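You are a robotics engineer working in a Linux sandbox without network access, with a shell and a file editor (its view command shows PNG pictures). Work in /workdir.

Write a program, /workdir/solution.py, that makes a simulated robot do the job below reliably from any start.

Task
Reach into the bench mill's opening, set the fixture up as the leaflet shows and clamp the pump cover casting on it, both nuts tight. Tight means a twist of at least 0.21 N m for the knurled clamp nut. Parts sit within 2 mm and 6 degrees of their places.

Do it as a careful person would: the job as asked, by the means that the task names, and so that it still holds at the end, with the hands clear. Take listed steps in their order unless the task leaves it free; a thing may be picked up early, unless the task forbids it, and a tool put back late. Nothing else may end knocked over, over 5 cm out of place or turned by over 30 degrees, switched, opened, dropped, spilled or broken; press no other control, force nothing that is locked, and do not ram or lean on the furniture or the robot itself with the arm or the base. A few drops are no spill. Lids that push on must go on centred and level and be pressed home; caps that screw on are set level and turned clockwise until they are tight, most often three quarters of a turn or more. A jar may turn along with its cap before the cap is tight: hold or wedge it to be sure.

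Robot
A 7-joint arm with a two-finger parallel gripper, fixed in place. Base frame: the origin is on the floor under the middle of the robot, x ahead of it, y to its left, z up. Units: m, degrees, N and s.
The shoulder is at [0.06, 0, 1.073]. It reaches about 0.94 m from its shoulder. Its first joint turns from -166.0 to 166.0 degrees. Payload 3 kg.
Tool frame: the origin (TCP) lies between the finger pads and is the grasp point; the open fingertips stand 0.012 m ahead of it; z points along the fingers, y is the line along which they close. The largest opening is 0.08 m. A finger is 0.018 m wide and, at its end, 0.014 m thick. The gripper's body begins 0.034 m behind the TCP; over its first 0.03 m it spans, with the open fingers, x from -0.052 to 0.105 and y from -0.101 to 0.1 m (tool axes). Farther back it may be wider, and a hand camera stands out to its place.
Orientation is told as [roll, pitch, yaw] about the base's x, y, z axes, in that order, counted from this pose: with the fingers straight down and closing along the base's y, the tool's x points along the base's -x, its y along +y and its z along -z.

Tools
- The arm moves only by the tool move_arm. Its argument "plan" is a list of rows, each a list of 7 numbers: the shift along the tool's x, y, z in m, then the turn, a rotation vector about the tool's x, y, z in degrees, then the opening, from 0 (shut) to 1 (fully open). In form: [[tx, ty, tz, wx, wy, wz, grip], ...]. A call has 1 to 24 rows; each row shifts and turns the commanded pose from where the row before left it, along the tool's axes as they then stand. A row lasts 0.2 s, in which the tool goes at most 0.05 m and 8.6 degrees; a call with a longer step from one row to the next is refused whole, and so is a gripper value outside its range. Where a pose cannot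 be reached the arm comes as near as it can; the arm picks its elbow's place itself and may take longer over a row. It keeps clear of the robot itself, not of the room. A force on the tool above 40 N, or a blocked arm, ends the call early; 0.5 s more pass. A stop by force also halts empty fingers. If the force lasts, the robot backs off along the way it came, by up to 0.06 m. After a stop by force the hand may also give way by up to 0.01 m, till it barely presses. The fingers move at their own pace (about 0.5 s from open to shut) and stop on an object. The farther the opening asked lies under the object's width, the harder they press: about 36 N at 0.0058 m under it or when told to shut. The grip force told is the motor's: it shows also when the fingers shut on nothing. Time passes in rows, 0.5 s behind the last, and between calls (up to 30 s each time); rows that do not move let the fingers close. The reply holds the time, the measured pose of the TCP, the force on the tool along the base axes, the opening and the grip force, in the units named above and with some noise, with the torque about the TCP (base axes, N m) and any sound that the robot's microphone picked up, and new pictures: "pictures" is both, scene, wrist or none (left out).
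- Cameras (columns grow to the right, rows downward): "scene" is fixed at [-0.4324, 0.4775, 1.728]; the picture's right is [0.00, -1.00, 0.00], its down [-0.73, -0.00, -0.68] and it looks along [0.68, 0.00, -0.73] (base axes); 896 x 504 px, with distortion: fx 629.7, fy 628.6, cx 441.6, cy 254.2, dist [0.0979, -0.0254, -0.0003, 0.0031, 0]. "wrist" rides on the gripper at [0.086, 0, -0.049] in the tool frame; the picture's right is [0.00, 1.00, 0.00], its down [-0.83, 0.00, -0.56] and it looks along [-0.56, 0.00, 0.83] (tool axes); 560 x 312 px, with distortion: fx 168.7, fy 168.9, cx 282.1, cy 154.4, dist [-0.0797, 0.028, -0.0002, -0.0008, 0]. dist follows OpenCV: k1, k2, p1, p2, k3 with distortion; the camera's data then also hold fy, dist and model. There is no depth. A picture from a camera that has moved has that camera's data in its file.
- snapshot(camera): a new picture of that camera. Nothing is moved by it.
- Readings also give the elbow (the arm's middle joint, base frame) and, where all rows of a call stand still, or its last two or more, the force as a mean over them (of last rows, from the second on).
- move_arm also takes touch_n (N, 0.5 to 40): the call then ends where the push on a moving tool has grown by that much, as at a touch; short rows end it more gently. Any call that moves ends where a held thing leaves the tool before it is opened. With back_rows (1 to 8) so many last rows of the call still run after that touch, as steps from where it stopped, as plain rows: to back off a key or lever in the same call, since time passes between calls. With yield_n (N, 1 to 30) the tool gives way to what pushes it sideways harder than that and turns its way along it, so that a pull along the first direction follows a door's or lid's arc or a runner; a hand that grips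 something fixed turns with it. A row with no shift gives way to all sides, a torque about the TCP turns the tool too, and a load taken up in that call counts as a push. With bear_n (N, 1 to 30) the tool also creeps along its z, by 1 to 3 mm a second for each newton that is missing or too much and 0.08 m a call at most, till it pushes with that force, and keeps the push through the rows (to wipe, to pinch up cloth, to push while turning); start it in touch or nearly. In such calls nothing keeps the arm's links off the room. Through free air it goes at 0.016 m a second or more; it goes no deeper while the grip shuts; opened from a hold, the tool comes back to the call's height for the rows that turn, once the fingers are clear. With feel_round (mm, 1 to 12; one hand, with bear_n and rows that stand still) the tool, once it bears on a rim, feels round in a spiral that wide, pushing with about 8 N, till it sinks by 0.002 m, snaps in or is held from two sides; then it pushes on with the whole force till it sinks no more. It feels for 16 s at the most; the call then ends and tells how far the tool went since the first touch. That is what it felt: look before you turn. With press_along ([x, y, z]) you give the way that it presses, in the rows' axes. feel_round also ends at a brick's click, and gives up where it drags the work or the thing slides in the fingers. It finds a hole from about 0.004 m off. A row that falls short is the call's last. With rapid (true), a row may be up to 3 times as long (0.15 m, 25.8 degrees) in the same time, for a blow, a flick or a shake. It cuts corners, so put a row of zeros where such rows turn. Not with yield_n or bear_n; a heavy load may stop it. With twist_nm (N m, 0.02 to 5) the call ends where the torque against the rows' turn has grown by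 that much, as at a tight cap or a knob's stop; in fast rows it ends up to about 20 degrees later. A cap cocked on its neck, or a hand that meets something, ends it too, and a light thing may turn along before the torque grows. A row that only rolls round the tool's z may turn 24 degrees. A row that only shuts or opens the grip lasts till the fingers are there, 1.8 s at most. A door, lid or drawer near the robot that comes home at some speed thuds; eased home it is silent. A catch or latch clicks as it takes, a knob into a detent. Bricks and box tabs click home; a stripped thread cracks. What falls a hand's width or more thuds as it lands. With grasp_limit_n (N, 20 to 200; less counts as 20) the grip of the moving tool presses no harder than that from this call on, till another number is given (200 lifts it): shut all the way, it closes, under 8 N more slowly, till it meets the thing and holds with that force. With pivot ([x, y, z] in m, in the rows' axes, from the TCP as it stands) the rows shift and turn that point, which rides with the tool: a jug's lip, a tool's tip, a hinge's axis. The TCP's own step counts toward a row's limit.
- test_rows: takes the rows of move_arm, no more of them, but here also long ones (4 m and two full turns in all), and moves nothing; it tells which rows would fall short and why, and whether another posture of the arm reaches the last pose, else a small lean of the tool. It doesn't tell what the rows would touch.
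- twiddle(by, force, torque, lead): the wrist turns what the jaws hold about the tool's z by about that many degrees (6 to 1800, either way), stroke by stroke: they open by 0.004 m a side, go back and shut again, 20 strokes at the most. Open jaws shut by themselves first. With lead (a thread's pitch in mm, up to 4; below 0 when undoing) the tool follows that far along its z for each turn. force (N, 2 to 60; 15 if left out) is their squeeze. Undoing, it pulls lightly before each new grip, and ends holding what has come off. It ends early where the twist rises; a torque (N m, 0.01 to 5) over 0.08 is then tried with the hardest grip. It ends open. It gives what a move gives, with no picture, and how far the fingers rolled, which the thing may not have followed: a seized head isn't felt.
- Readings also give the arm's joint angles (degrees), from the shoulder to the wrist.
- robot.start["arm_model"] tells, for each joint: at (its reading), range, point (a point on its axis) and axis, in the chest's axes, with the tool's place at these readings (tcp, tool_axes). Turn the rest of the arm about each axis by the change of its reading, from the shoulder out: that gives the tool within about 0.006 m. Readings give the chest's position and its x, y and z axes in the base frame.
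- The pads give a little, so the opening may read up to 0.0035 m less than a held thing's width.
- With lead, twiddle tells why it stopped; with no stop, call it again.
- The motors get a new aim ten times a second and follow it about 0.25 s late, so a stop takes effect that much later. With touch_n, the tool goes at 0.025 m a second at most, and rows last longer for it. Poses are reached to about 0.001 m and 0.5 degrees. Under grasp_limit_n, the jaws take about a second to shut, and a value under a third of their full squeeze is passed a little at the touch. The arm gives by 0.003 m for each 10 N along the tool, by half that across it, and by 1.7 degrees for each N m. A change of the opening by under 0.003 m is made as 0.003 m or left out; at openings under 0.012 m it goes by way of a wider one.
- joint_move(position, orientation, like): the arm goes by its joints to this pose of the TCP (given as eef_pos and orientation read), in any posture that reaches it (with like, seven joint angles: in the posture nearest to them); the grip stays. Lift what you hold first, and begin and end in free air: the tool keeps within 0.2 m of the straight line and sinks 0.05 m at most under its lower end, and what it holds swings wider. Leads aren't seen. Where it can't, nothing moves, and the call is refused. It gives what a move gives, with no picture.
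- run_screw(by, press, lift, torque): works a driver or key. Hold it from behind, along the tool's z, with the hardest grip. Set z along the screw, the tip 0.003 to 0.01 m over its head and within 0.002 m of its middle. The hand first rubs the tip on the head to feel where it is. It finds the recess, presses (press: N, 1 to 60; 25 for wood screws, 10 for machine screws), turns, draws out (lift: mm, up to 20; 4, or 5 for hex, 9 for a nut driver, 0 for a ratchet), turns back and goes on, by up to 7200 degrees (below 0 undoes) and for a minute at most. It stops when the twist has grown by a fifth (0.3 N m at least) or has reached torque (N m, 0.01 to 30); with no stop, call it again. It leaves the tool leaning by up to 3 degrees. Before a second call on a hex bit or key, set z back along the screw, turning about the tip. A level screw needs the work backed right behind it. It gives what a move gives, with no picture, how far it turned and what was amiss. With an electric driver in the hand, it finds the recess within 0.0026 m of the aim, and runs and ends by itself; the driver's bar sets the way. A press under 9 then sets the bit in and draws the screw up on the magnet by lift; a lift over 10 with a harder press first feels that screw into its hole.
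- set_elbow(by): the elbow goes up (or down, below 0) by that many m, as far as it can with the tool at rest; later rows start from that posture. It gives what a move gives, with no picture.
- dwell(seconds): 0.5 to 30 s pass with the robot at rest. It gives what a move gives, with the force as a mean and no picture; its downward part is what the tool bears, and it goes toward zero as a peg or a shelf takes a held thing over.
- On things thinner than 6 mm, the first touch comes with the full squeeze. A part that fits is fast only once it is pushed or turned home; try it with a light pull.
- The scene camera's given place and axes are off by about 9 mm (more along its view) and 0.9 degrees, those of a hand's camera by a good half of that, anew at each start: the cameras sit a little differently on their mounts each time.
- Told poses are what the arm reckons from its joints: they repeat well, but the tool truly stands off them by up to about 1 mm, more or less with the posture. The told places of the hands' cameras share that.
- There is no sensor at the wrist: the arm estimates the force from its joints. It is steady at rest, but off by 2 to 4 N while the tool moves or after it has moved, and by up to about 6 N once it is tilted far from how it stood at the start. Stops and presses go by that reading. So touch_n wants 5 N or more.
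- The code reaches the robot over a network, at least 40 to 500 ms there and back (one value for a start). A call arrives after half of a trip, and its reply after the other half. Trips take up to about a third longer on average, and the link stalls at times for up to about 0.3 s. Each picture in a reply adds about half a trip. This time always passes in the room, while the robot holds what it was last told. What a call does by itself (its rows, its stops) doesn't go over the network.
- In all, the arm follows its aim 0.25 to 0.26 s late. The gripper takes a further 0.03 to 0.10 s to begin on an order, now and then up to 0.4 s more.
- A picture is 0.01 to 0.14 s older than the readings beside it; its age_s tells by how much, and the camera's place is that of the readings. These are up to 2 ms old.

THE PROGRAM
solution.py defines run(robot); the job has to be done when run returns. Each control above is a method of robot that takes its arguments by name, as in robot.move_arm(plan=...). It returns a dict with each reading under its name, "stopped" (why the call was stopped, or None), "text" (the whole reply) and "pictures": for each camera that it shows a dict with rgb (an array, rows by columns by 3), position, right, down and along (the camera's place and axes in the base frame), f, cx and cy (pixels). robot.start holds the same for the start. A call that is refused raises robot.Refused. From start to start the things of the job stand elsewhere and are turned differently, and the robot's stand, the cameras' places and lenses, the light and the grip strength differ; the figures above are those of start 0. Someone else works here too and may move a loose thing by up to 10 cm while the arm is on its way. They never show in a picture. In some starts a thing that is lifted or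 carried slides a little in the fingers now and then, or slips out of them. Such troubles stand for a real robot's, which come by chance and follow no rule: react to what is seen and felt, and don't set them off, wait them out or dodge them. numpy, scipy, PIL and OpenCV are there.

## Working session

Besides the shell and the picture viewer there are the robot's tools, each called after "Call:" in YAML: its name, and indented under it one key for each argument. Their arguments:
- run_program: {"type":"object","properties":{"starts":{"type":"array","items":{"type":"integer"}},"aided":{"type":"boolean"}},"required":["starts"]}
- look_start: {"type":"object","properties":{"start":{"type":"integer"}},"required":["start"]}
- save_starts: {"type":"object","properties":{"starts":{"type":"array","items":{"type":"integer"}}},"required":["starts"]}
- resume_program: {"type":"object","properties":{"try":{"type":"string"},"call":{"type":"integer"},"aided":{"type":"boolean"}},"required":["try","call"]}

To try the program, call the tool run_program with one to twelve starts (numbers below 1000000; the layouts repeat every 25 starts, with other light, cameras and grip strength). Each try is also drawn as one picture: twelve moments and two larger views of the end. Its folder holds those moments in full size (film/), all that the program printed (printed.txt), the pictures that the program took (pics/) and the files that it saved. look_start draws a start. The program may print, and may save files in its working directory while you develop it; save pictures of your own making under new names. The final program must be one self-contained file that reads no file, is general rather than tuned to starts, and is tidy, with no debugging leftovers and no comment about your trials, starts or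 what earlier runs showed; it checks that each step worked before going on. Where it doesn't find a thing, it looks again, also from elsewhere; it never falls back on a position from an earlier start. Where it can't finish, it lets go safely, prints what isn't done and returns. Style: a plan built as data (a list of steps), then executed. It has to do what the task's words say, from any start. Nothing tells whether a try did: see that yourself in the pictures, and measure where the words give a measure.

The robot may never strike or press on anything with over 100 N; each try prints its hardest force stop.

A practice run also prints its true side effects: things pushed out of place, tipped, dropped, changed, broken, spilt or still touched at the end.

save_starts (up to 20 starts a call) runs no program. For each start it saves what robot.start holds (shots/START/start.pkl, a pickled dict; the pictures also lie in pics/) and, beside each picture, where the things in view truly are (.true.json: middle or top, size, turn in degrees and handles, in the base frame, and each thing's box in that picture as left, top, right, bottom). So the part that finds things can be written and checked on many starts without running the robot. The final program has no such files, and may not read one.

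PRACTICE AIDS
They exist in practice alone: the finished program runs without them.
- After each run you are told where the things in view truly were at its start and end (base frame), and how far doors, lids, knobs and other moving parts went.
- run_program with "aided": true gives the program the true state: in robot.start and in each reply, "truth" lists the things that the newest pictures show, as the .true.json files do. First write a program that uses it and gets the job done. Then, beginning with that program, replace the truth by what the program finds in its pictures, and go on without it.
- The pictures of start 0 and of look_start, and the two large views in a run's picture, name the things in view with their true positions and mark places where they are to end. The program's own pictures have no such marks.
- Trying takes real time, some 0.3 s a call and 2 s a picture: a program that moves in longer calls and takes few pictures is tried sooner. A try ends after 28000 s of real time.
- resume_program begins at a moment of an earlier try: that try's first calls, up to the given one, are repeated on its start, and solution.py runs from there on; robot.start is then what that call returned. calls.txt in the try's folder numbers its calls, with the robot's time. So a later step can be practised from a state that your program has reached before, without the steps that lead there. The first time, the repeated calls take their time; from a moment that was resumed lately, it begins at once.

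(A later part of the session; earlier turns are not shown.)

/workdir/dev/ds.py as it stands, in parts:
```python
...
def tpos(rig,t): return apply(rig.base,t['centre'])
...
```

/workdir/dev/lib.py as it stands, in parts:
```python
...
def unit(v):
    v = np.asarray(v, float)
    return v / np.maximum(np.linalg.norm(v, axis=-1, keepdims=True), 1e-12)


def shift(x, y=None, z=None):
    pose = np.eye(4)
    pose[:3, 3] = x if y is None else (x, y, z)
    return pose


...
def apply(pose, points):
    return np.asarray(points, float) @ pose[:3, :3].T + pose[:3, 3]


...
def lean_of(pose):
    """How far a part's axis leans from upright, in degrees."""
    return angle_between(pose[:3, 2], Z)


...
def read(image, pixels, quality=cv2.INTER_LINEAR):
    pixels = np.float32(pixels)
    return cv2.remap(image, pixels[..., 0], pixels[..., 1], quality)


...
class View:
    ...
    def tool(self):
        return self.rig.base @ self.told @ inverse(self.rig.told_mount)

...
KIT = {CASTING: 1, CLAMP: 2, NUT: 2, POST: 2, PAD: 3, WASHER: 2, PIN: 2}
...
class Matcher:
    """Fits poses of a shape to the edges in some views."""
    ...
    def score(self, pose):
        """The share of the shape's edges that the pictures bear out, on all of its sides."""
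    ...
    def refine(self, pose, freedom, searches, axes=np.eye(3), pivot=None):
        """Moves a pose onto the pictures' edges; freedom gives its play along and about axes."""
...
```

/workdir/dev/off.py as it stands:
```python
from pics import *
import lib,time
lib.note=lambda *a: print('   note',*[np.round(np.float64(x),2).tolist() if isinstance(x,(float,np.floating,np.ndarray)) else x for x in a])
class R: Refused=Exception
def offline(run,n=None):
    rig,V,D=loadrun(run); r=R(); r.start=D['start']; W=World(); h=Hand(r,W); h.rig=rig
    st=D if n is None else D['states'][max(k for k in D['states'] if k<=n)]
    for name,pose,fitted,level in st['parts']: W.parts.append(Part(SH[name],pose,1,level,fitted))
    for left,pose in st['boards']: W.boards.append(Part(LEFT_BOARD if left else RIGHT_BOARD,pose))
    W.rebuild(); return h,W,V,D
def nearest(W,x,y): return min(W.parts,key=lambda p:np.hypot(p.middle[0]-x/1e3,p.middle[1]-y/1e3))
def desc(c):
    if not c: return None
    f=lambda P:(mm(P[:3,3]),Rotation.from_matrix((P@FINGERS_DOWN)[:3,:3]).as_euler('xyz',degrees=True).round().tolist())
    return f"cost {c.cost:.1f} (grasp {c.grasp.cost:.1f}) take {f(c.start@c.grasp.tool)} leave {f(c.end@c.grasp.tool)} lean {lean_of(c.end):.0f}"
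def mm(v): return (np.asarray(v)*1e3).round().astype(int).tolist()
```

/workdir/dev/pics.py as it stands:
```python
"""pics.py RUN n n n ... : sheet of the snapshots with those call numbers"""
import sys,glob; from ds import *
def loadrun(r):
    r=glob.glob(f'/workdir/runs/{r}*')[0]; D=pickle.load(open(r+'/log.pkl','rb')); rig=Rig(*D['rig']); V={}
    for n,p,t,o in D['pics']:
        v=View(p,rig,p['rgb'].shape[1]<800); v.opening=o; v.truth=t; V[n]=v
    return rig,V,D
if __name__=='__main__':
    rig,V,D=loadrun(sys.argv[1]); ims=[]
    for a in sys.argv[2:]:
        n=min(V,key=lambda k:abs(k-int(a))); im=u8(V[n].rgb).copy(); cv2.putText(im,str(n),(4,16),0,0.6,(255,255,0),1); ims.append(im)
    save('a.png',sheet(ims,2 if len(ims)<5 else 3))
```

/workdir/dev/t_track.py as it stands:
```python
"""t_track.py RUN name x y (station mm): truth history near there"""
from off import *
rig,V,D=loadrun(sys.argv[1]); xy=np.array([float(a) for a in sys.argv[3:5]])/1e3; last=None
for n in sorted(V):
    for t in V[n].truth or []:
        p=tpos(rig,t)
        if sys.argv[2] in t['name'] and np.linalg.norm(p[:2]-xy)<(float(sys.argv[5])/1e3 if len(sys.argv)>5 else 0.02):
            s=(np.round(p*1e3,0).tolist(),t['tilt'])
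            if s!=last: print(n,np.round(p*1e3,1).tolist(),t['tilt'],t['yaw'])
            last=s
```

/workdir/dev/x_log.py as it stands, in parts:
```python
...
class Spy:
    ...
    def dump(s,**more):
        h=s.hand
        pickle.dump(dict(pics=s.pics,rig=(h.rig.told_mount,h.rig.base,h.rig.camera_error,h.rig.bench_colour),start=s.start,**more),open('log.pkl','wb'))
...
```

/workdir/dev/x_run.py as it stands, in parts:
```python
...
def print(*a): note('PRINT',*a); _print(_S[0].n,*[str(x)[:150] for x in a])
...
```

```bash
cd /workdir/dev; ./lg 022_start120 108 127 170; echo; ./lg 022_start118 290 312 170; python pics.py 022_start120 118 126; cp ../v/a.png ../v/b.png; python pics.py 022_start118 302 309; python - <<'E'
import cv2,numpy as np
a=np.vstack([cv2.imread('/workdir/v/b.png'),cv2.imread('/workdir/v/a.png')]); cv2.imwrite('/workdir/v/a.png',cv2.resize(a,None,fx=1.5,fy=1.5,interpolation=cv2.INTER_CUBIC))
E
```

```text
108 {plan: 1} p=[-187.4,203.0,798.5] o=[-0.1,-0.1,-20.1] F=[-0.1,1.6,1.5] gap=30.9 
109 J p=[-263.8,244.8,819.5] o=[-0.2,-0.3,130.8] F=[3.0,2.2,0.3] gap=30.9 
110 J p=[-193.2,209.7,799.4] o=[0.0,-0.2,130.9] F=[-0.8,2.3,0.1] gap=30.9 
   # last 1.0 0.72 0.74
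112 {plan: 1,touch_n: 8} p=[-193.6,210.0,779.0] o=[0.0,0.0,130.8] F=[0.4,1.3,1.2] gap=30.9 
113 {plan: 9,touch_n: 7} p=[-193.8,210.4,754.5] o=[0.0,0.0,130.9] F=[1.7,3.1,0.9] gap=30.9 
114 {plan: 1} p=[-193.9,210.2,754.3] o=[0.0,0.0,130.9] F=[1.6,3.0,0.8] gap=14.9 
115 {plan: 4} p=[-193.9,210.2,784.2] o=[0.0,0.0,130.9] F=[1.0,2.7,-0.9] gap=14.9 
116 J p=[-193.9,209.8,860.0] o=[0.0,-0.1,130.8] F=[2.1,2.3,-1.9] gap=14.6 
117 J p=[-45.3,-0.1,871.4] o=[-0.2,0.2,0.3] F=[1.1,3.0,1.4] gap=14.6 
   # hold brass rest pad 0.04 0.16 4.4 -6.18
   # truehold [5.34,1.16,9.01] tilt 26 believed 0.18 
119 {plan: 1,touch_n: 8} p=[-45.2,-0.1,871.2] o=[-0.1,0.2,-0.0] F=[1.2,2.5,0.2] gap=14.6 
120 {plan: 12,touch_n: 6} p=[-44.5,0.2,867.9] o=[-0.1,0.2,-0.0] F=[0.6,-0.1,0.5] gap=14.6 STOP 5 touch
121 {bear_n: 10,pa,plan: 2,feel_round: 3} p=[-41.0,-0.5,856.9] o=[0.3,0.5,-0.2] F=[1.0,3.0,1.6] gap=14.6 STOP 2: it sank and bears again,or is held from two sides
122 {bear_n: 10,pa,plan: 2,feel_round: 3} p=[-39.2,0.4,853.7] o=[0.1,0.8,0.4] F=[-1.5,0.1,10.1] gap=14.6 
123 {bear_n: 10,pa,plan: 6} p=[-38.9,0.6,853.7] o=[0.1,0.7,1.4] F=[-2.1,1.1,10.9] gap=14.6 
124 {plan: 1} p=[-38.9,0.7,853.7] o=[0.1,0.8,1.4] F=[1.2,2.5,-1.4] gap=27.6 
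125 {plan: 5} p=[-39.4,-0.5,893.7] o=[0.1,0.8,1.4] F=[0.8,2.3,-0.9] gap=27.6 
   # seat brass rest pad 0.49 1.48 3.52
   # STEP left locating pin cpu 31.61
127 J p=[-39.4,-0.3,913.6] o=[0.1,0.8,1.4] F=[1.4,0.8,-0.9] gap=27.6 

   # plan locating pin [24.74,230.71,750.5] 0.0 0.69 3.8
291 {plan: 1} p=[9.1,306.1,806.3] o=[-0.1,17.1,100.1] F=[-1.1,-2.6,-1.8] gap=26.0 
292 J p=[25.0,230.4,813.6] o=[-0.1,15.0,93.4] F=[-0.1,-1.3,0.4] gap=26.0 
294 {plan: 1,touch_n: 8} p=[24.8,230.6,793.2] o=[-0.0,15.1,93.4] F=[-0.1,-0.7,-1.0] gap=26.0 
295 {plan: 9,touch_n: 7} p=[24.9,230.6,768.1] o=[-0.0,15.1,93.4] F=[-1.1,-3.2,-0.6] gap=26.0 
296 {plan: 1} p=[25.0,230.7,768.4] o=[-0.0,15.1,93.4] F=[-1.3,-2.9,-0.5] gap=9.0 
297 {plan: 4} p=[24.5,230.6,798.0] o=[-0.0,15.1,93.4] F=[-1.5,-0.9,0.1] gap=9.0 
298 {plan: 1} p=[24.5,230.6,809.8] o=[-0.0,15.1,93.4] F=[-2.0,-0.3,0.3] gap=9.0 
299 J p=[-45.8,265.6,919.9] o=[-0.0,15.1,93.4] F=[-3.0,-1.1,-1.6] gap=9.0 
300 J p=[-106.0,-36.2,920.2] o=[0.0,15.0,30.3] F=[0.1,-2.8,-0.7] gap=9.0 
301 J p=[-36.1,-35.8,885.0] o=[0.0,15.0,30.4] F=[-1.9,-2.5,-1.9] gap=9.0 
   # hold locating pin 0.25 0.46 1.31 11.98
   # truehold [0.74,1.4,0.84] tilt 1 believed 0.08 UPDATED
303 {plan: 2,touch_n: 8} p=[-37.8,-36.6,886.1] o=[0.2,3.3,30.4] F=[0.4,-1.3,-0.8] gap=9.0 
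304 {plan: 12,touch_n: 6} p=[-37.3,-36.5,873.0] o=[0.2,3.3,30.3] F=[0.1,-3.7,0.2] gap=9.0 STOP 10 touch
305 {bear_n: 10,pa,plan: 2,feel_round: 3} p=[-36.2,-38.8,867.5] o=[0.0,2.9,30.5] F=[-1.1,-1.3,6.7] gap=8.7 
306 {bear_n: 10,pa,plan: 6} p=[-36.3,-38.4,866.5] o=[-0.1,2.8,30.4] F=[-1.8,-3.1,9.0] gap=8.7 
307 {plan: 1} p=[-36.4,-38.5,866.4] o=[-0.1,2.8,30.4] F=[-0.1,-2.1,-0.5] gap=21.7 
308 {plan: 5} p=[-37.5,-37.3,905.8] o=[-0.1,2.8,30.4] F=[0.4,-2.5,-2.9] gap=21.7 
   # seat locating pin 0.29 1.15 4.23
   # STEP left heel post cpu 81.79
310 J p=[-37.6,-37.3,925.3] o=[-0.1,2.8,30.3] F=[0.9,-1.3,-2.5] gap=21.7 
311 J p=[-99.9,222.4,903.2] o=[-0.4,0.0,-0.2] F=[0.7,-2.4,0.0] gap=21.7 
312 J p=[14.6,482.3,820.5] o=[-0.1,17.1,140.1] F=[0.1,-0.6,1.8] gap=21.7 
```

View /workdir/v/a.png

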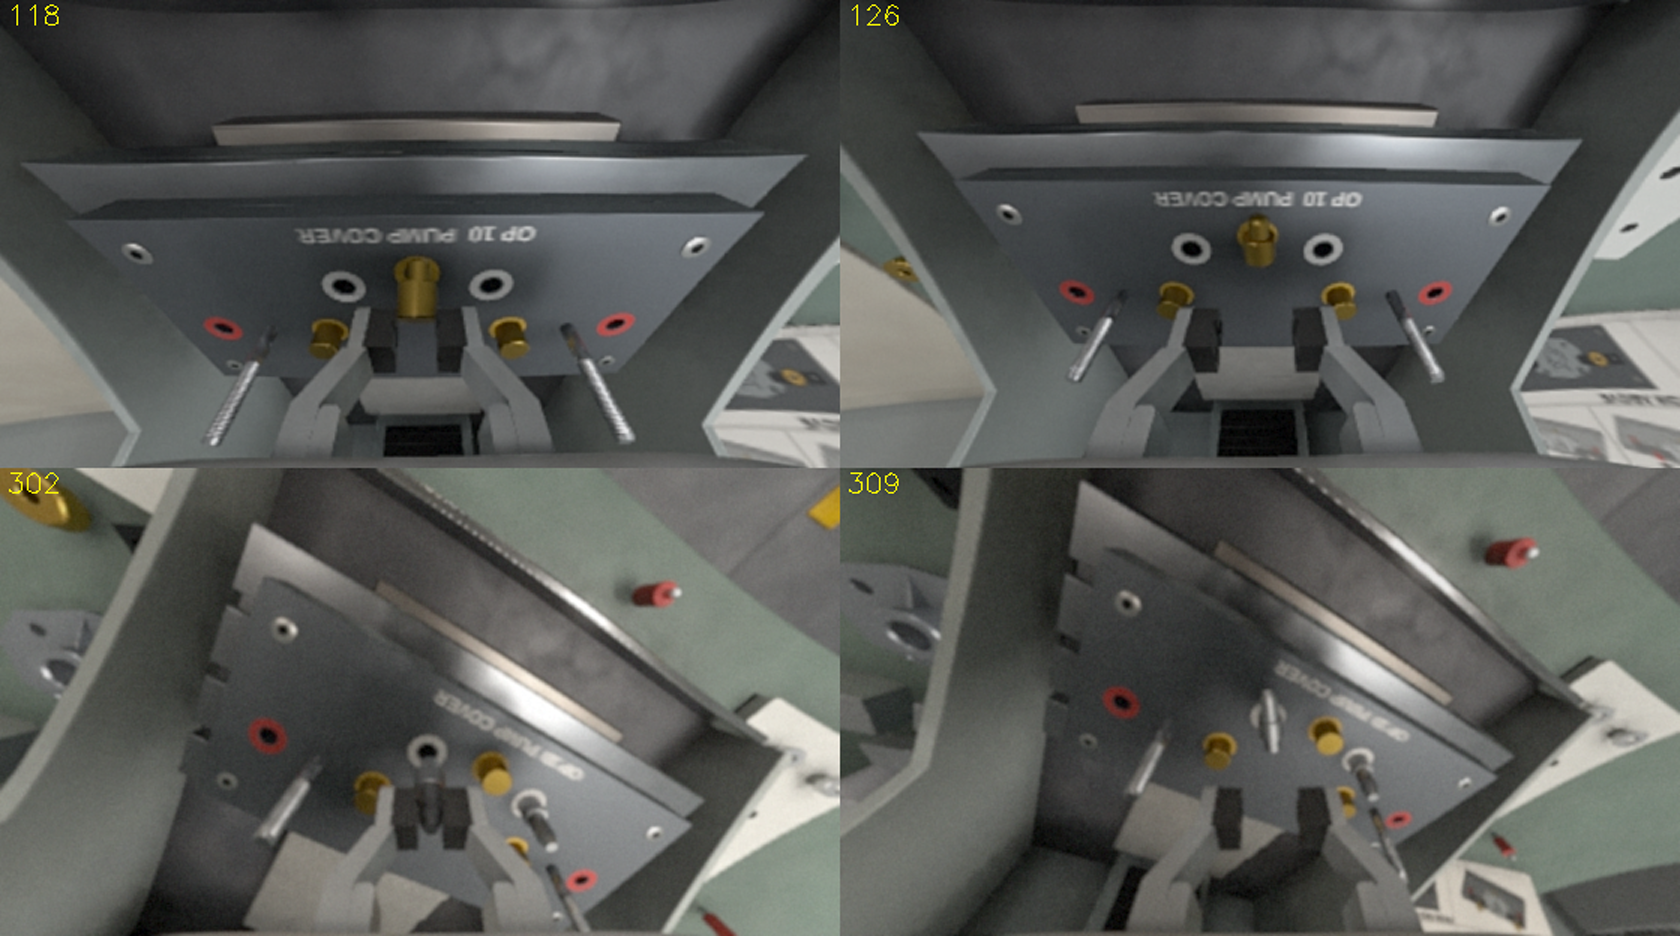

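```bash
cd /workdir/dev; cat x_log.py x_run.py; cat > t_stat.py <<'E'
import glob,re,sys,collections,numpy as np
S=collections.defaultdict(list); n=0
for r in sorted(sum((glob.glob(f'/workdir/runs/{a}*') for a in sys.argv[1:]),[])):
    L=open(r+'/calls.log').read().split('\n'); call=0
    for i,l in enumerate(L):
        if l[:1].isdigit(): call=int(l.split()[0])
        m=re.search(r'# seat (.*) (\S+) (\S+) (\S+)$',l)
        if m: S[m[1]].append((float(m[2]),float(m[3]),r[-12:],call))
        m=re.search(r'# truehold \[(.*)\] tilt (\d+) believed (\S+) ?(\w*)',l)
        if m:
            n+=1; v=np.array(eval(m[1].replace(' ',',').replace(',,',',')))
            if abs(v[2])>1.8 or abs(v[0])>2.5 or abs(int(m[2])-float(m[3]))>3.5 or m[4]: print(r[-12:],call,L[i-1].strip()[7:],'|',l.strip()[11:])
print(n)
for k,a in S.items(): a.sort(); print(k,len(a),'median',np.median([x[0] for x in a]),[(x[0],x[1]) for x in a[:9]],'far',sorted([x[1] for x in a])[-5:])
E
python t_stat.py 019 020 021 022
```

```text
import pickle,time as _t
class Spy:
    """dev: logs calls, keeps the truth and the pictures"""
    def __init__(s,robot):
        s.r=robot; s.f=open('calls.log','w'); s.n=0; s.truth={}; s.last_truth=[]; s.hand=None; s.pics=[]; s.start=robot.start; s.Refused=robot.Refused; s.t0=_t.process_time(); s.time=0
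    def say(s,*a):
        s.f.write(f'   # '+' '.join(str(x) for x in a)+'\n'); s.f.flush()
    def __getattr__(s,k):
        fn=getattr(s.r,k)
        def call(**kw):
            s.n+=1
            try: r=fn(**kw)
            except s.r.Refused as e:
                s.f.write(f'{s.n} {k} REFUSED {str(e)[:200]}\n'); raise
            if r.get('truth'): s.last_truth=r['truth']
            if k=='snapshot':
                s.pics.append((s.n,r['pictures'][kw['camera']],r.get('truth'),s.hand.opening if s.hand else 0.08)); s.f.write(f'{s.n} snap\n')
            else:
                b=s.hand.rig.base if s.hand else np.eye(4); s.time=r['time']
                a={x:(len(y) if x=='plan' else y) for x,y in kw.items() if x not in('position','orientation','like')}
                R=b[:3,:3]@Rotation.from_euler('xyz',r['orientation'],degrees=True).as_matrix(); e=Rotation.from_matrix(R).as_euler('xyz',degrees=True)
                s.f.write(f"{s.n} {k} {a} t={r['time']:.0f} p={(apply(b,r['eef_pos'])*1e3).round(1).tolist()} o={e.round(1).tolist()} F={(b[:3,:3]@r['force']).round(1).tolist()} M={(b[:3,:3]@r['moment']).round(2).tolist()} gap={r['finger_gap']*1e3:.1f} {'STOP '+str(r['stopped']) if r['stopped'] else ''}\n")
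                if k in('twiddle',) or 'feel_round' in kw or 'bear_n' in kw or 'sound' in r and r['sound']: s.f.write('      '+' | '.join(l for l in r['text'].split('\n') if not l.startswith(('time','eef','orient','force','moment','finger','gripper','joint','elbow','chest')))[:600]+'\n')
            s.f.flush()
            return r
        return call
    def dump(s,**more):
        h=s.hand
        pickle.dump(dict(pics=s.pics,rig=(h.rig.told_mount,h.rig.base,h.rig.camera_error,h.rig.bench_colour),start=s.start,**more),open('log.pkl','wb'))
def mm(v): return (np.asarray(v)*1e3).round(1).tolist()
def resumed(robot,name):
    import glob
    D=pickle.load(open(glob.glob(f'/workdir/runs/{name}*')[0]+'/log.pkl','rb'))
    S=Spy(robot); S.start=D['start']; W=World(); h=Hand(S,W); S.hand=h
    h.rig=Rig(*D['rig']); h.reply=robot.start; h.aim=inverse(h.rig.base)@h.pose; h.grip=h.opening/0.08
    SH={s.name:s for s in KIT}
    for name,pose,fitted,level in D.get('parts',[]): W.parts.append(Part(SH[name],pose,1,level,fitted))
    for left,pose in D.get('boards',[]): W.boards.append(Part(LEFT_BOARD if left else RIGHT_BOARD,pose))
    W.rebuild()
    return S,W,h
def state(W): return dict(parts=[(p.shape.name,p.pose,p.fitted,p.level) for p in W.parts],boards=[(b.shape is LEFT_BOARD,b.pose) for b in W.boards])
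_S=[]
def note(*a):
    f=lambda x: np.round(np.float64(x),2).tolist() if isinstance(x,(float,np.floating,np.ndarray)) else x
    _S[0].say(*map(f,a))
_run,_Hand,_out,_stock=run,Hand,carry_out,take_stock
def Hand(r,w):
    h=_Hand(r,w); r.hand=h; return h
def carry_out(h,step):
    note('STEP',step.name,'cpu',_t.process_time()-_S[0].t0); _S[0].states[_S[0].n]=state(h.world); _out(h,step)
def take_stock(h,*a,**k):
    _stock(h,*a,**k); note('stock',' '.join(f'{p.shape.name.split()[-1]}{(p.middle[:2]*1e3).round().astype(int).tolist()}/{lean_of(p.pose):.0f}/{p.score:.2f}' for p in h.world.parts if not p.fitted))
    _S[0].states[_S[0].n]=state(h.world)
    m=[s.name for s in KIT if missing(h.world,s)]
    if m: print('stock: missing',m)
_print=print
def print(*a): note('PRINT',*a); _print(_S[0].n,*[str(x)[:150] for x in a])
def run(robot):
    S=Spy(robot); _S.append(S); S.states={}
    try: _run(S)
    finally: S.dump(holds=S.__dict__.get("holds"),states=S.states,**state(S.hand.world))
_hold=check_hold
def check_hold(h):
    S=_S[0]; b=h.in_hand; s=h.held.shape; _hold(h); v=View(S.pics[-1][1],h.rig); ts=[t for t in S.pics[-1][2] or [] if t['name']==s.name]
    S.__dict__.setdefault('holds',{})[S.n]=(s.name,b,h.in_hand)
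    if ts:
        c=[apply(inverse(v.tool),apply(h.rig.base,t['centre']))-apply(b,s.middle) for t in ts]; k=np.argmin(np.linalg.norm(c,axis=1))
        note('truehold',c[k]*1e3,'tilt',ts[k]['tilt'],'believed',lean_of(v.tool@b),'UPDATED' if h.in_hand is not b else '')
ATTEMPTS=5
019_start100 391 thick washer 0.3 0.5 -0.96 -3.92 | [-0.34, 2.15, -0.6] tilt 6 believed 0.35
019_start100 412 thick washer 0.09 0.43 -2.1 2.12 | [-1.13, 0.98, -0.6] tilt 6 believed 0.08
019_start102 371 pump cover casting 0.23 0.38 5.5 -1.31 | [2.61, -1.02, 4.9] tilt 1 believed 0.25
019_start102 716 thick washer 0.16 0.55 -1.76 0.9 | [0.28, -1.56, -0.67] tilt 4 believed 0.31
019_start107 300 pump cover casting 0.42 0.42 -0.4 0.02 | [2.93, 0.46, -0.5] tilt 0 believed 0.18
019_start108 436 thick washer 0.21 0.43 -1.45 -1.14 | [1.14, 0.35, -1.57] tilt 5 believed 0.09
020_start104 365 locating pin 0.41 0.5 0.59 -5.9 | [0.67, -0.29, 1.81] tilt 0 believed 0.16
020_start110 266 locating pin 0.24 0.46 -1.03 14.37 | [-2.38, 0.17, -0.22] tilt 0 believed 0.19 UPDATED
020_start110 431 thick washer 0.33 0.47 -1.77 0.33 | [-1.62, -0.19, -1.37] tilt 5 believed 0.17
020_start114 250 strap clamp 0.13 0.19 3.17 -13.87 | [0.66, 0.6, 0.63] tilt 8 believed 0.1
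020_start114 298 thick washer 0.16 0.44 -2.39 -0.56 | [-1.17, 1.24, -1.29] tilt 4 believed 0.06
020_start115 295 strap clamp 0.18 0.37 1.8 -0.24 | [0.11, 0.24, 2.31] tilt 2 believed 0.31
020_start115 364 thick washer 0.37 0.62 -0.92 1.52 | [-0.26, 1.07, -0.1] tilt 5 believed 0.21
020_start115 433 knurled clamp nut 0.09 0.66 6.13 2.29 | [0.3, 0.48, 5.83] tilt 0 believed 0.09 UPDATED
021_start101 245 pump cover casting 0.13 0.28 5.16 0.6 | [-1.14, 0.8, 5.92] tilt 0 believed 0.24
021_start101 363 thick washer 0.28 0.5 -1.15 0.85 | [1.34, -0.1, -0.81] tilt 4 believed 0.17
021_start101 384 thick washer 0.16 0.39 -1.44 0.6 | [1.49, -0.65, -0.22] tilt 5 believed 0.08
021_start104 346 heel post 0.23 0.46 1.85 -6.46 | [0.56, 0.64, 1.76] tilt 4 believed 0.12 UPDATED
021_start104 507 thick washer 0.34 0.58 -1.33 3.35 | [-0.22, -0.06, -0.93] tilt 4 believed 0.14
021_start105 244 pump cover casting 0.15 0.41 2.91 -1.25 | [-1.77, 0.47, 3.51] tilt 0 believed 0.29
021_start105 320 thick washer 0.31 0.5 -1.3 1.19 | [-0.48, 0.86, -0.81] tilt 5 believed 0.13
021_start105 341 thick washer 0.44 0.51 -0.52 -0.03 | [0.67, 0.89, -0.66] tilt 4 believed 0.2
021_start112 266 strap clamp 0.29 0.33 -0.57 0.02 | [0.22, -0.07, -0.4] tilt 4 believed 0.11
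021_start112 313 thick washer 0.56 0.6 0.26 -5.3 | [0.98, -1.32, -0.87] tilt 4 believed 0.34
021_start113 245 pump cover casting 0.09 0.34 2.48 -0.48 | [1.41, 2.52, 2.92] tilt 0 believed 0.18
021_start113 381 thick washer 0.19 0.58 -2.2 2.69 | [0.51, 1.3, -0.38] tilt 4 believed 0.22
021_start113 404 thick washer 0.41 0.5 -0.36 1.73 | [2.66, 1.31, -0.52] tilt 1 believed 0.28
022_start116 252 brass rest pad 0.38 0.59 3.67 -14.66 | [5.3, 0.25, -3.15] tilt 1 believed 0.05 UPDATED
022_start116 426 strap clamp 0.04 0.22 -2.31 29.16 | [5.76, 0.67, -15.58] tilt 36 believed 0.15
022_start116 679 strap clamp 0.07 0.17 -2.36 24.76 | [2.84, 0.39, -14.62] tilt 36 believed 0.07
022_start116 991 strap clamp 0.24 0.27 5.09 -8.79 | [2.04, 0.15, -0.06] tilt 180 believed 0.23
022_start118 302 locating pin 0.25 0.46 1.31 11.98 | [0.74, 1.4, 0.84] tilt 1 believed 0.08 UPDATED
022_start118 495 pump cover casting 0.29 0.33 -0.18 -3.48 | [3.72, 0.52, 0.4] tilt 0 believed 0.29
022_start118 571 thick washer 0.32 0.42 -0.6 -1.6 | [0.12, 1.03, -1.03] tilt 4 believed 0.16
022_start119 448 strap clamp 0.28 0.6 2.78 0.69 | [-0.63, -0.58, 3.53] tilt 1 believed 0.24
022_start120 118 brass rest pad 0.04 0.16 4.4 -6.18 | [5.34, 1.16, 9.01] tilt 26 believed 0.18
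022_start120 268 pump cover casting 0.15 0.28 6.19 1.11 | [2.66, 1.03, 6.24] tilt 0 believed 0.08
022_start120 274 pump cover casting 0.15 0.28 5.91 -4.88 | [1.99, 0.51, 5.5] tilt 4 believed 0.2
022_start121 385 thick washer 0.15 0.42 -2.03 1.01 | [-1.25, -0.82, -0.74] tilt 5 believed 0.03
022_start123 423 strap clamp 0.16 0.3 6.63 8.98 | [-1.12, -1.32, 3.02] tilt 0 believed 0.26
022_start123 468 thick washer 0.11 0.51 -2.44 4.12 | [-2.35, -0.62, -1.12] tilt 4 believed 0.18
329
brass rest pad 86 median 0.65 [(0.15, 0.36), (0.32, 0.03), (0.35, 0.41), (0.36, 0.82), (0.37, 2.89), (0.39, 0.55), (0.4, 1.19), (0.41, 1.02), (0.43, 0.2)] far [1.59, 2.04, 2.09, 2.41, 2.89]
locating pin 50 median 0.61 [(0.25, 2.8), (0.29, 1.15), (0.4, 1.79), (0.45, 0.32), (0.49, 0.58), (0.5, 0.3), (0.5, 0.41), (0.5, 0.92), (0.52, 0.58)] far [1.45, 1.48, 1.48, 1.79, 2.8]
heel post 49 median 0.55 [(0.38, 0.28), (0.39, 0.38), (0.4, 0.71), (0.4, 0.78), (0.41, 0.21), (0.41, 0.69), (0.45, 0.36), (0.45, 0.88), (0.46, 0.25)] far [1.36, 1.42, 1.65, 2.81, 3.01]
pump cover casting 22 median 0.45 [(0.32, 1.61), (0.33, 1.1), (0.39, 0.63), (0.41, 1.53), (0.41, 1.59), (0.42, 0.6), (0.43, 0.31), (0.43, 0.65), (0.43, 2.36)] far [1.53, 1.59, 1.61, 2.36, 2.99]
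strap clamp 44 median 0.48 [(0.07, 2.6), (0.08, 1.19), (0.34, 0.97), (0.35, 0.49), (0.36, 0.88), (0.37, 0.76), (0.38, 0.62), (0.41, 0.05), (0.41, 0.84)] far [1.26, 1.34, 1.6, 1.73, 2.6]
thick washer 39 median 0.64 [(0.44, 0.91), (0.48, 0.66), (0.48, 1.84), (0.51, 1.37), (0.53, 0.27), (0.53, 1.49), (0.54, 0.61), (0.54, 0.66), (0.55, 0.42)] far [0.93, 1.01, 1.37, 1.49, 1.84]
knurled clamp nut 76 median 0.59 [(0.4, 0.89), (0.45, 0.87), (0.45, 1.25), (0.46, 1.13), (0.47, 0.77), (0.49, 0.66), (0.49, 0.8), (0.5, 0.97), (0.5, 1.04)] far [1.25, 1.38, 1.45, 1.49, 1.82]
```

```bash
cd /workdir/dev; cat > t_hold2.py <<'E'
from off import *
rows=[]
TR=np.array([0.002,0.002,0.01,1e-6,1e-6,1e-6])
for run in [r.split('/')[-1] for a in sys.argv[1:] for r in sorted(glob.glob(f'/workdir/runs/{a}*'))]:
    h,W,V,D=offline(run)
    for n,(name,b,after) in (D['holds'] or {}).items():
        v=V[n]; s=SH[name]; ts=[t for t in v.truth or [] if t['name']==name]
        if not ts: continue
        believed=v.tool@b; c=[tpos(h.rig,t)-apply(believed,(s.corners.min(0)+s.corners.max(0))/2) for t in ts]; k=np.argmin(np.linalg.norm(c,axis=1))
        M=Matcher(W,s,[v]); closing=v.tool[:3,1]; down=unit(closing*closing[2]-Z); axes=np.c_[np.cross(closing,down),closing,down]
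        out=[]
        for fr in ([1e-7,1e-7,0.01],[0.0003,0.0005,0.01]):
            P=[M.refine(shift(sl*down)@believed,np.r_[fr,1e-6,1e-6,1e-6],[0.002,0,0],axes) for sl in (0,0.003,0.006,0.009)]
            sc=[M.score(p) for p in P]; j=np.argmax(sc)
            out+=[sc[0],sc[j],(P[j]-believed)[:3,3]@down*1e3]
        rows.append((run[-12:],n,name,c[k]@down*1e3,ts[k]['tilt']-lean_of(believed),*out))
pickle.dump(rows,open('/tmp/hold2.pkl','wb'))
for r in rows:
    if abs(r[3])>2.2 or r[7]>2.2 or r[10]>2.2 or r[9]<0.22: print(r[0],r[1],r[2].split()[-1],'true %.1f tilt %.0f | %.2f %.2f %.1f | %.2f %.2f %.1f'%r[3:])
for s in KIT: print(s.name,np.percentile([r[9] for r in rows if r[2]==s.name],[0,5,20,50]).round(2))
E
timeout 570 python t_hold2.py 019 020 021 022
```

```text
019_start102 290 pin true -1.0 tilt 1 | 0.58 0.58 3.7 | 0.60 0.61 5.0
019_start102 371 casting true 4.9 tilt 1 | 0.28 0.39 5.4 | 0.29 0.51 4.5
019_start103 217 pin true 0.6 tilt -0 | 0.31 0.38 10.3 | 0.34 0.38 10.3
019_start107 117 pad true 0.4 tilt -0 | 0.00 0.02 13.5 | 0.00 0.03 13.7
019_start107 208 pin true -0.8 tilt -0 | 0.30 0.36 9.8 | 0.30 0.37 9.7
019_start108 270 post true -0.5 tilt -0 | 0.25 0.26 4.4 | 0.51 0.51 0.4
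019_start108 343 clamp true -0.3 tilt 1 | 0.12 0.15 2.9 | 0.57 0.57 -0.5
020_start114 250 clamp true 0.6 tilt 8 | 0.13 0.15 11.7 | 0.27 0.27 1.5
020_start115 295 clamp true 2.3 tilt 2 | 0.37 0.37 1.7 | 0.59 0.59 1.6
020_start115 433 nut true 5.8 tilt -0 | 0.09 0.56 6.1 | 0.08 0.64 6.8
021_start101 245 casting true 5.9 tilt -0 | 0.15 0.28 5.2 | 0.19 0.28 5.0
021_start105 138 pin true 0.3 tilt -0 | 0.37 0.39 11.0 | 0.41 0.41 -0.2
021_start105 244 casting true 3.5 tilt -0 | 0.40 0.40 3.1 | 0.43 0.43 3.1
021_start113 148 pin true 0.1 tilt -0 | 0.33 0.33 0.1 | 0.35 0.41 10.9
021_start113 245 casting true 3.2 tilt -0 | 0.34 0.34 2.5 | 0.41 0.41 2.7
022_start116 252 pad true -5.6 tilt 1 | 0.38 0.38 0.0 | 0.53 0.54 -0.9
022_start116 277 pin true -0.2 tilt -0 | 0.28 0.32 11.5 | 0.46 0.46 -0.6
022_start116 326 post true -0.1 tilt 1 | 0.16 0.18 5.1 | 0.31 0.31 0.4
022_start116 426 clamp true -16.4 tilt 36 | 0.04 0.06 7.9 | 0.11 0.12 7.5
022_start116 670 clamp true 0.1 tilt -0 | 0.18 0.25 9.4 | 0.51 0.51 0.0
022_start116 679 clamp true -14.7 tilt 36 | 0.07 0.07 -1.7 | 0.07 0.07 -2.0
022_start117 125 pad true 1.4 tilt -0 | 0.48 0.48 2.5 | 0.49 0.49 2.7
022_start118 278 pin true 0.4 tilt -0 | 0.30 0.31 10.2 | 0.31 0.35 -0.5
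022_start119 448 clamp true 3.5 tilt 1 | 0.54 0.54 3.0 | 0.63 0.63 3.6
022_start120 118 pad true 9.0 tilt 26 | 0.12 0.15 9.5 | 0.15 0.19 9.7
022_start120 172 pin true -0.8 tilt 1 | 0.27 0.27 11.5 | 0.32 0.39 3.4
022_start120 242 post true 0.6 tilt 1 | 0.46 0.46 3.0 | 0.56 0.56 1.8
022_start120 268 casting true 6.2 tilt -0 | 0.14 0.27 6.2 | 0.20 0.29 6.1
022_start120 274 casting true 5.5 tilt 4 | 0.15 0.24 6.3 | 0.21 0.39 6.6
022_start123 229 pin true 0.9 tilt -0 | 0.37 0.41 10.3 | 0.42 0.42 0.0
022_start123 423 clamp true 3.0 tilt -0 | 0.25 0.25 1.7 | 0.44 0.44 3.5
pump cover casting [0.28 0.29 0.4  0.44]
strap clamp [0.07 0.28 0.39 0.46]
knurled clamp nut [0.27 0.45 0.51 0.58]
heel post [0.29 0.31 0.37 0.45]
brass rest pad [0.03 0.3  0.39 0.44]
thick washer [0.38 0.43 0.47 0.54]
locating pin [0.34 0.37 0.42 0.47]
```

```bash
cd /workdir/dev; ./lg 022_start116 150 256 170 | grep -v "^[0-9]* J" | cut -c1-190 | head -90
```

```text
150 {plan: 1,touch_n: 8} p=[0.4,51.9,871.2] o=[-0.1,0.3,74.9] F=[0.8,1.8,-0.4] gap=15.2 
151 {plan: 12,touch_n: 6} p=[0.5,51.4,848.9] o=[-0.1,0.3,74.9] F=[2.3,1.3,-0.1] gap=15.2 
152 {plan: 1} p=[0.4,51.4,848.9] o=[-0.1,0.3,74.9] F=[1.9,1.3,0.5] gap=28.3 
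153 {plan: 5} p=[-0.1,52.0,893.9] o=[0.0,0.3,74.9] F=[2.2,3.6,-0.6] gap=28.3 
   # seat brass rest pad 0.75 0.06 2.71
   # STEP right rest pad cpu 49.34
   # plan brass rest pad [53.7,249.18,742.0] 0.0 0.61 4.78
163 {plan: 1} p=[90.0,311.7,796.0] o=[-0.2,16.9,60.2] F=[-0.1,2.6,0.2] gap=24.2 
165 {plan: 3,touch_n: 10} p=[53.4,245.4,806.0] o=[0.1,15.0,78.8] F=[0.4,3.1,0.9] gap=24.2 
167 {plan: 1,touch_n: 8} p=[53.1,245.5,785.4] o=[0.1,15.1,78.8] F=[1.0,1.8,1.6] gap=24.2 
168 {plan: 9,touch_n: 7} p=[53.6,245.8,764.1] o=[0.1,15.1,78.8] F=[-1.0,2.0,1.4] gap=24.2 STOP 9 touch
   # PRINT right rest pad: the hand met something on its way down
169 {plan: 1} p=[53.6,245.8,764.1] o=[0.1,15.1,78.8] F=[-0.9,1.8,0.9] gap=24.2 
170 {plan: 7,touch_n: 15} p=[53.2,245.4,793.3] o=[0.1,15.1,78.8] F=[-0.4,2.1,0.3] gap=24.2 
171 {plan: 1} p=[52.8,257.0,793.3] o=[0.1,15.1,78.8] F=[0.3,3.1,-0.3] gap=24.2 
   # plan brass rest pad [-32.25,400.35,746.46] 4.14 0.68 1.06
176 {plan: 1} p=[0.6,387.4,827.0] o=[-0.1,-15.0,-19.9] F=[0.3,1.1,0.0] gap=27.1 
   # last 1.0 0.64 0.51
179 {plan: 1,touch_n: 8} p=[-33.0,402.1,783.8] o=[3.4,-2.0,-132.7] F=[-0.5,1.6,0.7] gap=27.1 
180 {plan: 9,touch_n: 7} p=[-32.3,401.6,758.5] o=[3.4,-1.9,-132.6] F=[-1.1,1.6,1.2] gap=27.1 
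181 {plan: 1} p=[-32.3,401.5,758.5] o=[3.4,-2.0,-132.6] F=[-1.0,1.3,0.9] gap=15.2 
182 {plan: 4} p=[-32.6,401.7,788.7] o=[3.4,-2.0,-132.7] F=[1.6,0.4,-0.9] gap=15.2 
   # hold brass rest pad 0.34 0.41 -0.35 -5.87
   # truehold [1.33,0.48,0.0] tilt 1 believed 0.14 
188 {plan: 1,touch_n: 8} p=[0.1,-51.2,871.2] o=[0.1,0.4,75.0] F=[0.1,1.3,-0.9] gap=15.2 
189 {plan: 12,touch_n: 6} p=[0.2,-51.0,858.7] o=[0.1,0.4,75.0] F=[-0.5,0.4,1.2] gap=15.2 STOP 9 touch
190 {bear_n: 10,pa,plan: 2,feel_round: 3} p=[-0.2,-53.2,848.8] o=[-0.1,0.4,75.0] F=[1.5,0.2,-0.2] gap=15.2 STOP 2: it sank and bears again,or is held from two sides
191 {plan: 1} p=[-0.2,-53.2,848.7] o=[-0.1,0.4,75.0] F=[1.3,0.1,-0.4] gap=28.3 
192 {plan: 5} p=[0.2,-53.6,893.8] o=[-0.2,0.3,75.0] F=[1.9,1.9,-1.3] gap=28.3 
   # seat brass rest pad 0.76 0.15 1.76
   # STEP front rest pad cpu 52.59
   # plan brass rest pad [53.4,248.94,745.28] 2.75 0.73 5.01
201 {plan: 1} p=[59.2,270.7,805.0] o=[-0.2,17.1,79.9] F=[0.1,1.3,0.2] gap=25.3 
   # last 0.94 0.68 0.26
204 {plan: 1,touch_n: 8} p=[54.9,248.0,786.3] o=[2.7,28.7,82.3] F=[0.6,1.8,-0.1] gap=25.3 
205 {plan: 9,touch_n: 7} p=[54.3,248.8,766.6] o=[2.6,28.7,82.3] F=[1.1,-0.2,0.1] gap=25.3 STOP 9 touch
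   # PRINT front rest pad: the hand met something on its way down
206 {plan: 1} p=[54.4,248.8,766.7] o=[2.6,28.7,82.3] F=[1.1,-0.1,0.2] gap=25.3 
207 {plan: 6,touch_n: 15} p=[55.4,248.6,796.7] o=[2.7,28.7,82.3] F=[1.0,-0.1,-0.6] gap=25.3 
   # plan brass rest pad [53.39,249.02,746.12] 2.22 0.79 4.64
212 {plan: 1} p=[59.0,271.0,808.5] o=[-0.2,17.0,79.7] F=[-1.2,1.9,-0.1] gap=25.3 
215 {plan: 1,touch_n: 8} p=[54.8,244.9,789.5] o=[2.1,14.0,91.7] F=[0.3,0.4,-0.1] gap=25.3 
216 {plan: 9,touch_n: 7} p=[55.5,244.8,767.9] o=[1.7,14.2,91.5] F=[0.6,2.6,-0.4] gap=25.3 STOP 9 touch
   # PRINT front rest pad: the hand met something on its way down
217 {plan: 1} p=[54.1,245.1,768.3] o=[2.0,13.8,91.6] F=[0.8,2.2,0.0] gap=25.3 
218 {plan: 6,touch_n: 15} p=[54.9,244.6,797.3] o=[2.1,13.8,91.6] F=[1.6,1.8,0.6] gap=25.3 
   # plan brass rest pad [52.96,248.95,746.03] 4.92 0.71 4.92
225 {plan: 1} p=[90.9,312.4,796.0] o=[0.1,16.7,60.3] F=[0.4,1.7,-0.1] gap=33.1 
227 {plan: 3,touch_n: 10} p=[59.5,251.0,805.0] o=[5.7,31.0,69.8] F=[0.0,1.3,0.5] gap=33.1 
   # last 0.94 0.65 0.85
229 {plan: 1,touch_n: 8} p=[58.2,251.8,785.0] o=[5.7,31.0,69.8] F=[-0.2,1.9,0.7] gap=33.1 
230 {plan: 9,touch_n: 7} p=[56.5,252.8,764.1] o=[5.6,31.0,69.8] F=[-0.1,1.3,2.2] gap=33.1 STOP 9 touch
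   # PRINT front rest pad: the hand met something on its way down
231 {plan: 1} p=[56.6,252.6,764.1] o=[5.6,31.0,69.8] F=[-0.3,1.4,2.3] gap=33.1 
232 {plan: 7,touch_n: 15} p=[59.2,251.7,794.7] o=[5.6,30.9,69.8] F=[0.3,1.7,0.4] gap=33.1 
233 {plan: 1} p=[58.2,263.2,794.7] o=[5.6,31.0,69.8] F=[-0.1,2.5,0.5] gap=33.1 
   # plan brass rest pad [53.58,249.38,742.0] 0.0 0.63 6.3
240 {plan: 1} p=[90.4,311.9,796.0] o=[0.2,17.0,60.1] F=[0.5,1.9,0.5] gap=27.1 
   # last 0.94 0.69 0.71
243 {plan: 1,touch_n: 8} p=[53.7,249.3,787.0] o=[0.2,35.0,103.2] F=[-0.6,0.9,0.9] gap=27.1 
244 {plan: 9,touch_n: 7} p=[54.3,250.3,763.2] o=[0.2,35.2,103.2] F=[-1.3,2.6,2.9] gap=27.1 
245 {plan: 1} p=[54.1,250.2,762.7] o=[0.2,35.5,103.2] F=[-2.3,2.6,3.8] gap=15.0 
246 {plan: 4} p=[54.0,249.9,791.8] o=[0.2,35.2,103.2] F=[0.2,1.8,0.5] gap=15.0 
247 {plan: 1} p=[53.4,249.4,803.1] o=[0.1,35.2,103.2] F=[0.8,0.3,-0.2] gap=15.0 
   # hold brass rest pad 0.38 0.59 3.67 -14.66
   # truehold [5.3,0.25,-3.15] tilt 1 believed 0.05 UPDATED
253 {plan: 2,touch_n: 8} p=[-42.7,1.2,883.1] o=[-0.0,49.7,29.9] F=[-0.9,3.7,-1.8] gap=15.0 
254 {plan: 12,touch_n: 6} p=[-41.1,2.4,861.6] o=[-0.0,49.7,29.9] F=[-0.8,3.8,-0.2] gap=15.0 STOP 12 touch
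255 {plan: 1} p=[-41.8,1.7,861.8] o=[-0.0,49.7,29.9] F=[-1.2,3.6,-0.6] gap=20.9 
256 {plan: 5} p=[-42.2,1.6,907.0] o=[-0.0,49.7,29.9] F=[-0.4,2.0,0.0] gap=20.9 
```

```bash
cd /workdir/dev; python t_track.py 022_start116 pad 53 249; python t_track.py 022_start116 clamp 0 0 900 | head -40; grep "# stock" ../runs/022_start116/calls.log | cut -c1-420; ./lg 022_start116 400 443 170 | cut -c1-170; python pics.py 022_start116 160 166 203 228 415 426
```

```text
2 [53.0, 247.1, 747.0] 4 -30.0
187 [53.7, 247.8, 747.0] 4 -30.0
2 [-200.3, -146.0, 736.0] 0 -92.0
2 [-97.2, -277.5, 754.0] 0 96.0
2 [-126.9, -433.1, 739.0] 180 157.0
4 [-200.3, -146.0, 736.0] 0 -92.0
4 [-97.2, -277.5, 754.0] 0 96.0
4 [-126.9, -433.1, 739.0] 180 157.0
6 [-200.3, -146.0, 736.0] 0 -92.0
6 [-97.2, -277.5, 754.0] 0 96.0
6 [-126.9, -433.1, 739.0] 180 157.0
8 [-200.3, -146.0, 736.0] 0 -92.0
8 [-97.2, -277.5, 754.0] 0 96.0
8 [-126.9, -433.1, 739.0] 180 157.0
10 [-200.3, -146.0, 736.0] 0 -92.0
10 [-97.2, -277.5, 754.0] 0 96.0
10 [-126.9, -433.1, 739.0] 180 157.0
12 [24.5, -253.6, 736.0] 0 -86.0
12 [-200.3, -146.0, 736.0] 0 -92.0
12 [-97.2, -277.5, 754.0] 0 96.0
12 [-126.9, -433.1, 739.0] 180 157.0
14 [24.5, -253.6, 736.0] 0 -86.0
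14 [-200.3, -146.0, 736.0] 0 -92.0
14 [-97.2, -277.5, 754.0] 0 96.0
14 [-126.9, -433.1, 739.0] 180 157.0
16 [24.5, -253.6, 736.0] 0 -86.0
16 [-200.3, -146.0, 736.0] 0 -92.0
16 [-97.2, -277.5, 754.0] 0 96.0
16 [-126.9, -433.1, 739.0] 180 157.0
21 [24.5, -253.6, 736.0] 0 -86.0
21 [-200.3, -146.0, 736.0] 0 -92.0
21 [-97.2, -277.5, 754.0] 0 96.0
21 [-126.9, -433.1, 739.0] 180 157.0
23 [24.5, -253.6, 736.0] 0 -86.0
23 [-200.3, -146.0, 736.0] 0 -92.0
23 [-97.2, -277.5, 754.0] 0 96.0
23 [-126.9, -433.1, 739.0] 180 157.0
28 [-200.3, -146.0, 736.0] 0 -92.0
28 [-97.2, -277.5, 754.0] 0 96.0
28 [-126.9, -433.1, 739.0] 180 157.0
30 [-200.3, -146.0, 736.0] 0 -92.0
30 [-97.2, -277.5, 754.0] 0 96.0
   # stock casting[46, -366]/0/0.67 clamp[-201, -145]/0/0.70 nut[-126, -432]/180/0.66 nut[-97, -276]/0/0.69 post[-23, 234]/0/0.60 post[-23, 483]/0/0.64 pad[49, 429]/0/0.79 pad[53, 248]/5/0.72 pad[-32, 400]/6/0.71 washer[-163, 350]/0/0.58 washer[-163, 290]/0/0.74 pin[-154, 434]/0/0.60 pin[-51, 443]/0/0.63 clamp[25, -251]/0/0.66
   # stock clamp[-201, -145]/0/0.70 nut[-126, -432]/180/0.66 nut[-97, -276]/0/0.69 washer[-163, 350]/0/0.58 washer[-163, 290]/0/0.74
   # stock nut[-263, -390]/90/0.51 nut[-175, -300]/0/0.78 washer[-163, 350]/0/0.66 washer[-163, 290]/0/0.64 clamp[17, 122]/90/0.45
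   # stock nut[-263, -390]/90/0.51 nut[-175, -300]/0/0.78 washer[-163, 350]/0/0.66 washer[-163, 290]/0/0.64
   # stock nut[-263, -390]/90/0.51 nut[-175, -300]/0/0.78 washer[-163, 350]/0/0.66 washer[-163, 290]/0/0.64
   # stock nut[-263, -390]/90/0.51 nut[-175, -300]/0/0.78 washer[-163, 350]/0/0.66 washer[-163, 290]/0/0.64
   # stock nut[-175, -300]/0/0.79 nut[-126, -432]/180/0.66 washer[-162, 350]/0/0.62 washer[-163, 290]/0/0.74
400 {plan: 1} p=[18.8,-264.4,801.2] o=[0.1,-15.1,59.9] F=[1.7,2.0,0.7] gap=28.8 
401 J p=[18.5,-263.9,821.1] o=[0.2,-15.1,59.9] F=[1.2,2.8,-0.8] gap=28.8 
402 J p=[5.4,-274.4,803.6] o=[-0.1,30.0,-130.9] F=[2.4,2.5,0.1] gap=28.8 
403 {plan: 3,touch_n: 10} p=[5.2,-274.1,791.1] o=[0.0,30.0,-130.8] F=[1.8,2.8,-0.5] gap=28.8 
   # last 1.0 0.67 0.44
405 {plan: 1,touch_n: 8} p=[5.1,-274.2,772.0] o=[0.0,30.0,-130.8] F=[2.3,3.2,0.5] gap=28.8 
406 {plan: 9,touch_n: 7} p=[6.1,-274.5,746.9] o=[0.0,30.0,-130.8] F=[1.5,3.3,0.7] gap=28.8 
407 {plan: 1} p=[5.9,-274.3,747.1] o=[-0.1,29.9,-130.9] F=[1.1,3.7,1.4] gap=23.9 
408 {plan: 3} p=[5.0,-274.3,776.8] o=[-0.1,29.9,-130.9] F=[1.0,1.3,-0.8] gap=23.9 
409 {plan: 2} p=[5.7,-274.4,799.9] o=[0.0,29.9,-130.8] F=[0.2,0.5,-1.4] gap=23.9 
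410 {plan: 1} p=[4.9,-286.4,800.3] o=[0.0,30.0,-130.8] F=[1.2,1.5,-0.7] gap=23.9 
411 J p=[-64.7,-321.8,860.1] o=[-0.1,29.9,-130.9] F=[3.4,2.8,-1.7] gap=23.9 
412 J p=[-99.6,-102.5,941.2] o=[0.0,-0.3,-0.2] F=[0.7,2.5,-0.4] gap=23.9 
413 J p=[-69.6,117.1,963.1] o=[0.1,30.1,90.0] F=[-0.8,-0.4,-0.8] gap=23.9 
414 J p=[0.0,116.4,942.8] o=[0.1,30.0,90.1] F=[0.8,1.0,-1.0] gap=23.9 
415 {plan: 5,touch_n: 10} p=[0.2,116.6,918.8] o=[0.1,30.0,90.1] F=[-0.7,0.8,0.2] gap=23.9 
   # hold strap clamp 0.18 0.24 7.42 14.36
   # truehold [0.55,0.92,-0.17] tilt 1 believed 0.05 
417 {plan: 1,touch_n: 8} p=[0.2,116.6,919.2] o=[0.1,30.0,90.1] F=[-0.7,0.8,0.0] gap=23.9 
418 {plan: 23,touch_n: 6} p=[0.4,117.0,900.7] o=[0.1,30.0,90.1] F=[0.3,2.4,-2.8] gap=23.9 STOP 12 touch
419 {bear_n: 10,pa,plan: 2,feel_round: 3} p=[0.8,116.1,885.9] o=[-0.2,35.5,89.5] F=[-1.0,1.8,0.5] gap=23.9 STOP 2: it sank and bears again,or is held from two sides
420 {bear_n: 10,pa,plan: 2,feel_round: 3} p=[-0.2,123.1,878.6] o=[-0.1,37.9,88.7] F=[0.9,1.3,-0.4] gap=23.9 STOP 2: it sank and bears again,or is held from two sides
421 {bear_n: 10,pa,plan: 2,feel_round: 3} p=[-0.2,122.3,878.9] o=[-0.7,37.7,91.1] F=[1.2,3.3,4.7] gap=23.9 
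422 {plan: 9} p=[-0.9,122.4,911.9] o=[-0.2,37.9,90.3] F=[-0.4,2.8,-0.5] gap=23.9 
423 {plan: 2} p=[-1.1,121.8,935.6] o=[-0.2,37.9,90.4] F=[0.1,2.1,-0.5] gap=23.9 
424 J p=[0.5,116.8,943.2] o=[0.0,30.1,90.0] F=[2.1,1.5,-1.4] gap=23.9 
425 {plan: 5,touch_n: 10} p=[0.8,116.8,918.7] o=[0.0,30.2,90.0] F=[1.3,0.6,-0.1] gap=23.9 
   # hold strap clamp 0.04 0.22 -2.31 29.16
   # truehold [5.76,0.67,-15.58] tilt 36 believed 0.15 
427 {plan: 1,touch_n: 8} p=[0.8,116.8,919.0] o=[-0.1,30.2,90.0] F=[1.2,0.6,-0.1] gap=23.9 
428 {plan: 23,touch_n: 6} p=[0.6,117.0,885.2] o=[-0.1,30.2,90.0] F=[0.4,2.0,1.6] gap=23.9 STOP 20 touch
429 {bear_n: 10,pa,plan: 2,feel_round: 6} p=[1.4,122.0,878.7] o=[0.3,32.0,89.0] F=[-0.1,0.2,-1.0] gap=23.9 STOP 2: it sank and bears again,or is held from two sides
430 {bear_n: 10,pa,plan: 6} p=[2.1,122.4,878.6] o=[0.1,32.1,88.9] F=[-2.8,-1.2,8.4] gap=23.9 
431 {plan: 1} p=[1.9,122.5,878.7] o=[0.2,32.1,88.9] F=[-0.4,0.5,-1.2] gap=29.9 
432 {plan: 5} p=[1.1,122.0,919.2] o=[0.2,32.1,88.9] F=[-0.5,1.2,-0.4] gap=29.9 
   # seat strap clamp 0.07 2.6 1.98
   # PRINT left strap clamp: no place to look from
434 {plan: 1} p=[1.2,121.9,919.1] o=[0.2,32.1,88.9] F=[-0.2,1.1,-0.4] gap=29.9 
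435 {plan: 7,touch_n: 15} p=[1.5,122.0,949.2] o=[0.2,32.1,88.9] F=[-1.1,-0.5,0.6] gap=29.9 
436 J p=[1.3,122.1,969.8] o=[0.2,32.1,88.9] F=[-1.3,1.2,2.4] gap=29.9 
437 J p=[-99.3,116.0,981.1] o=[0.2,-0.1,-0.1] F=[1.8,1.5,1.6] gap=29.9 
438 J p=[24.7,110.0,932.5] o=[0.3,17.2,40.3] F=[0.1,1.7,1.0] gap=29.9 
439 J p=[24.6,110.0,912.4] o=[0.2,17.1,40.1] F=[0.1,0.7,0.4] gap=29.9 
441 J p=[3.0,78.9,919.6] o=[-0.2,0.0,-80.2] F=[0.9,3.7,0.4] gap=29.9 
   # PRINT left strap clamp: the strap clamp is no longer where it was
443 {plan: 1} p=[3.1,79.0,919.7] o=[-0.2,0.0,-80.0] F=[0.8,3.7,0.4] gap=29.9 Traceback (most recent call last):
  File "/workdir/dev/t_track.py", line 9, in <module>
    if s!=last: print(n,np.round(p*1e3,1).tolist(),t['tilt'],t['yaw'])
                ~~~~~^^^^^^^^^^^^^^^^^^^^^^^^^^^^^^^^^^^^^^^^^^^^^^^^^
BrokenPipeError: [Errno 32] Broken pipe
```

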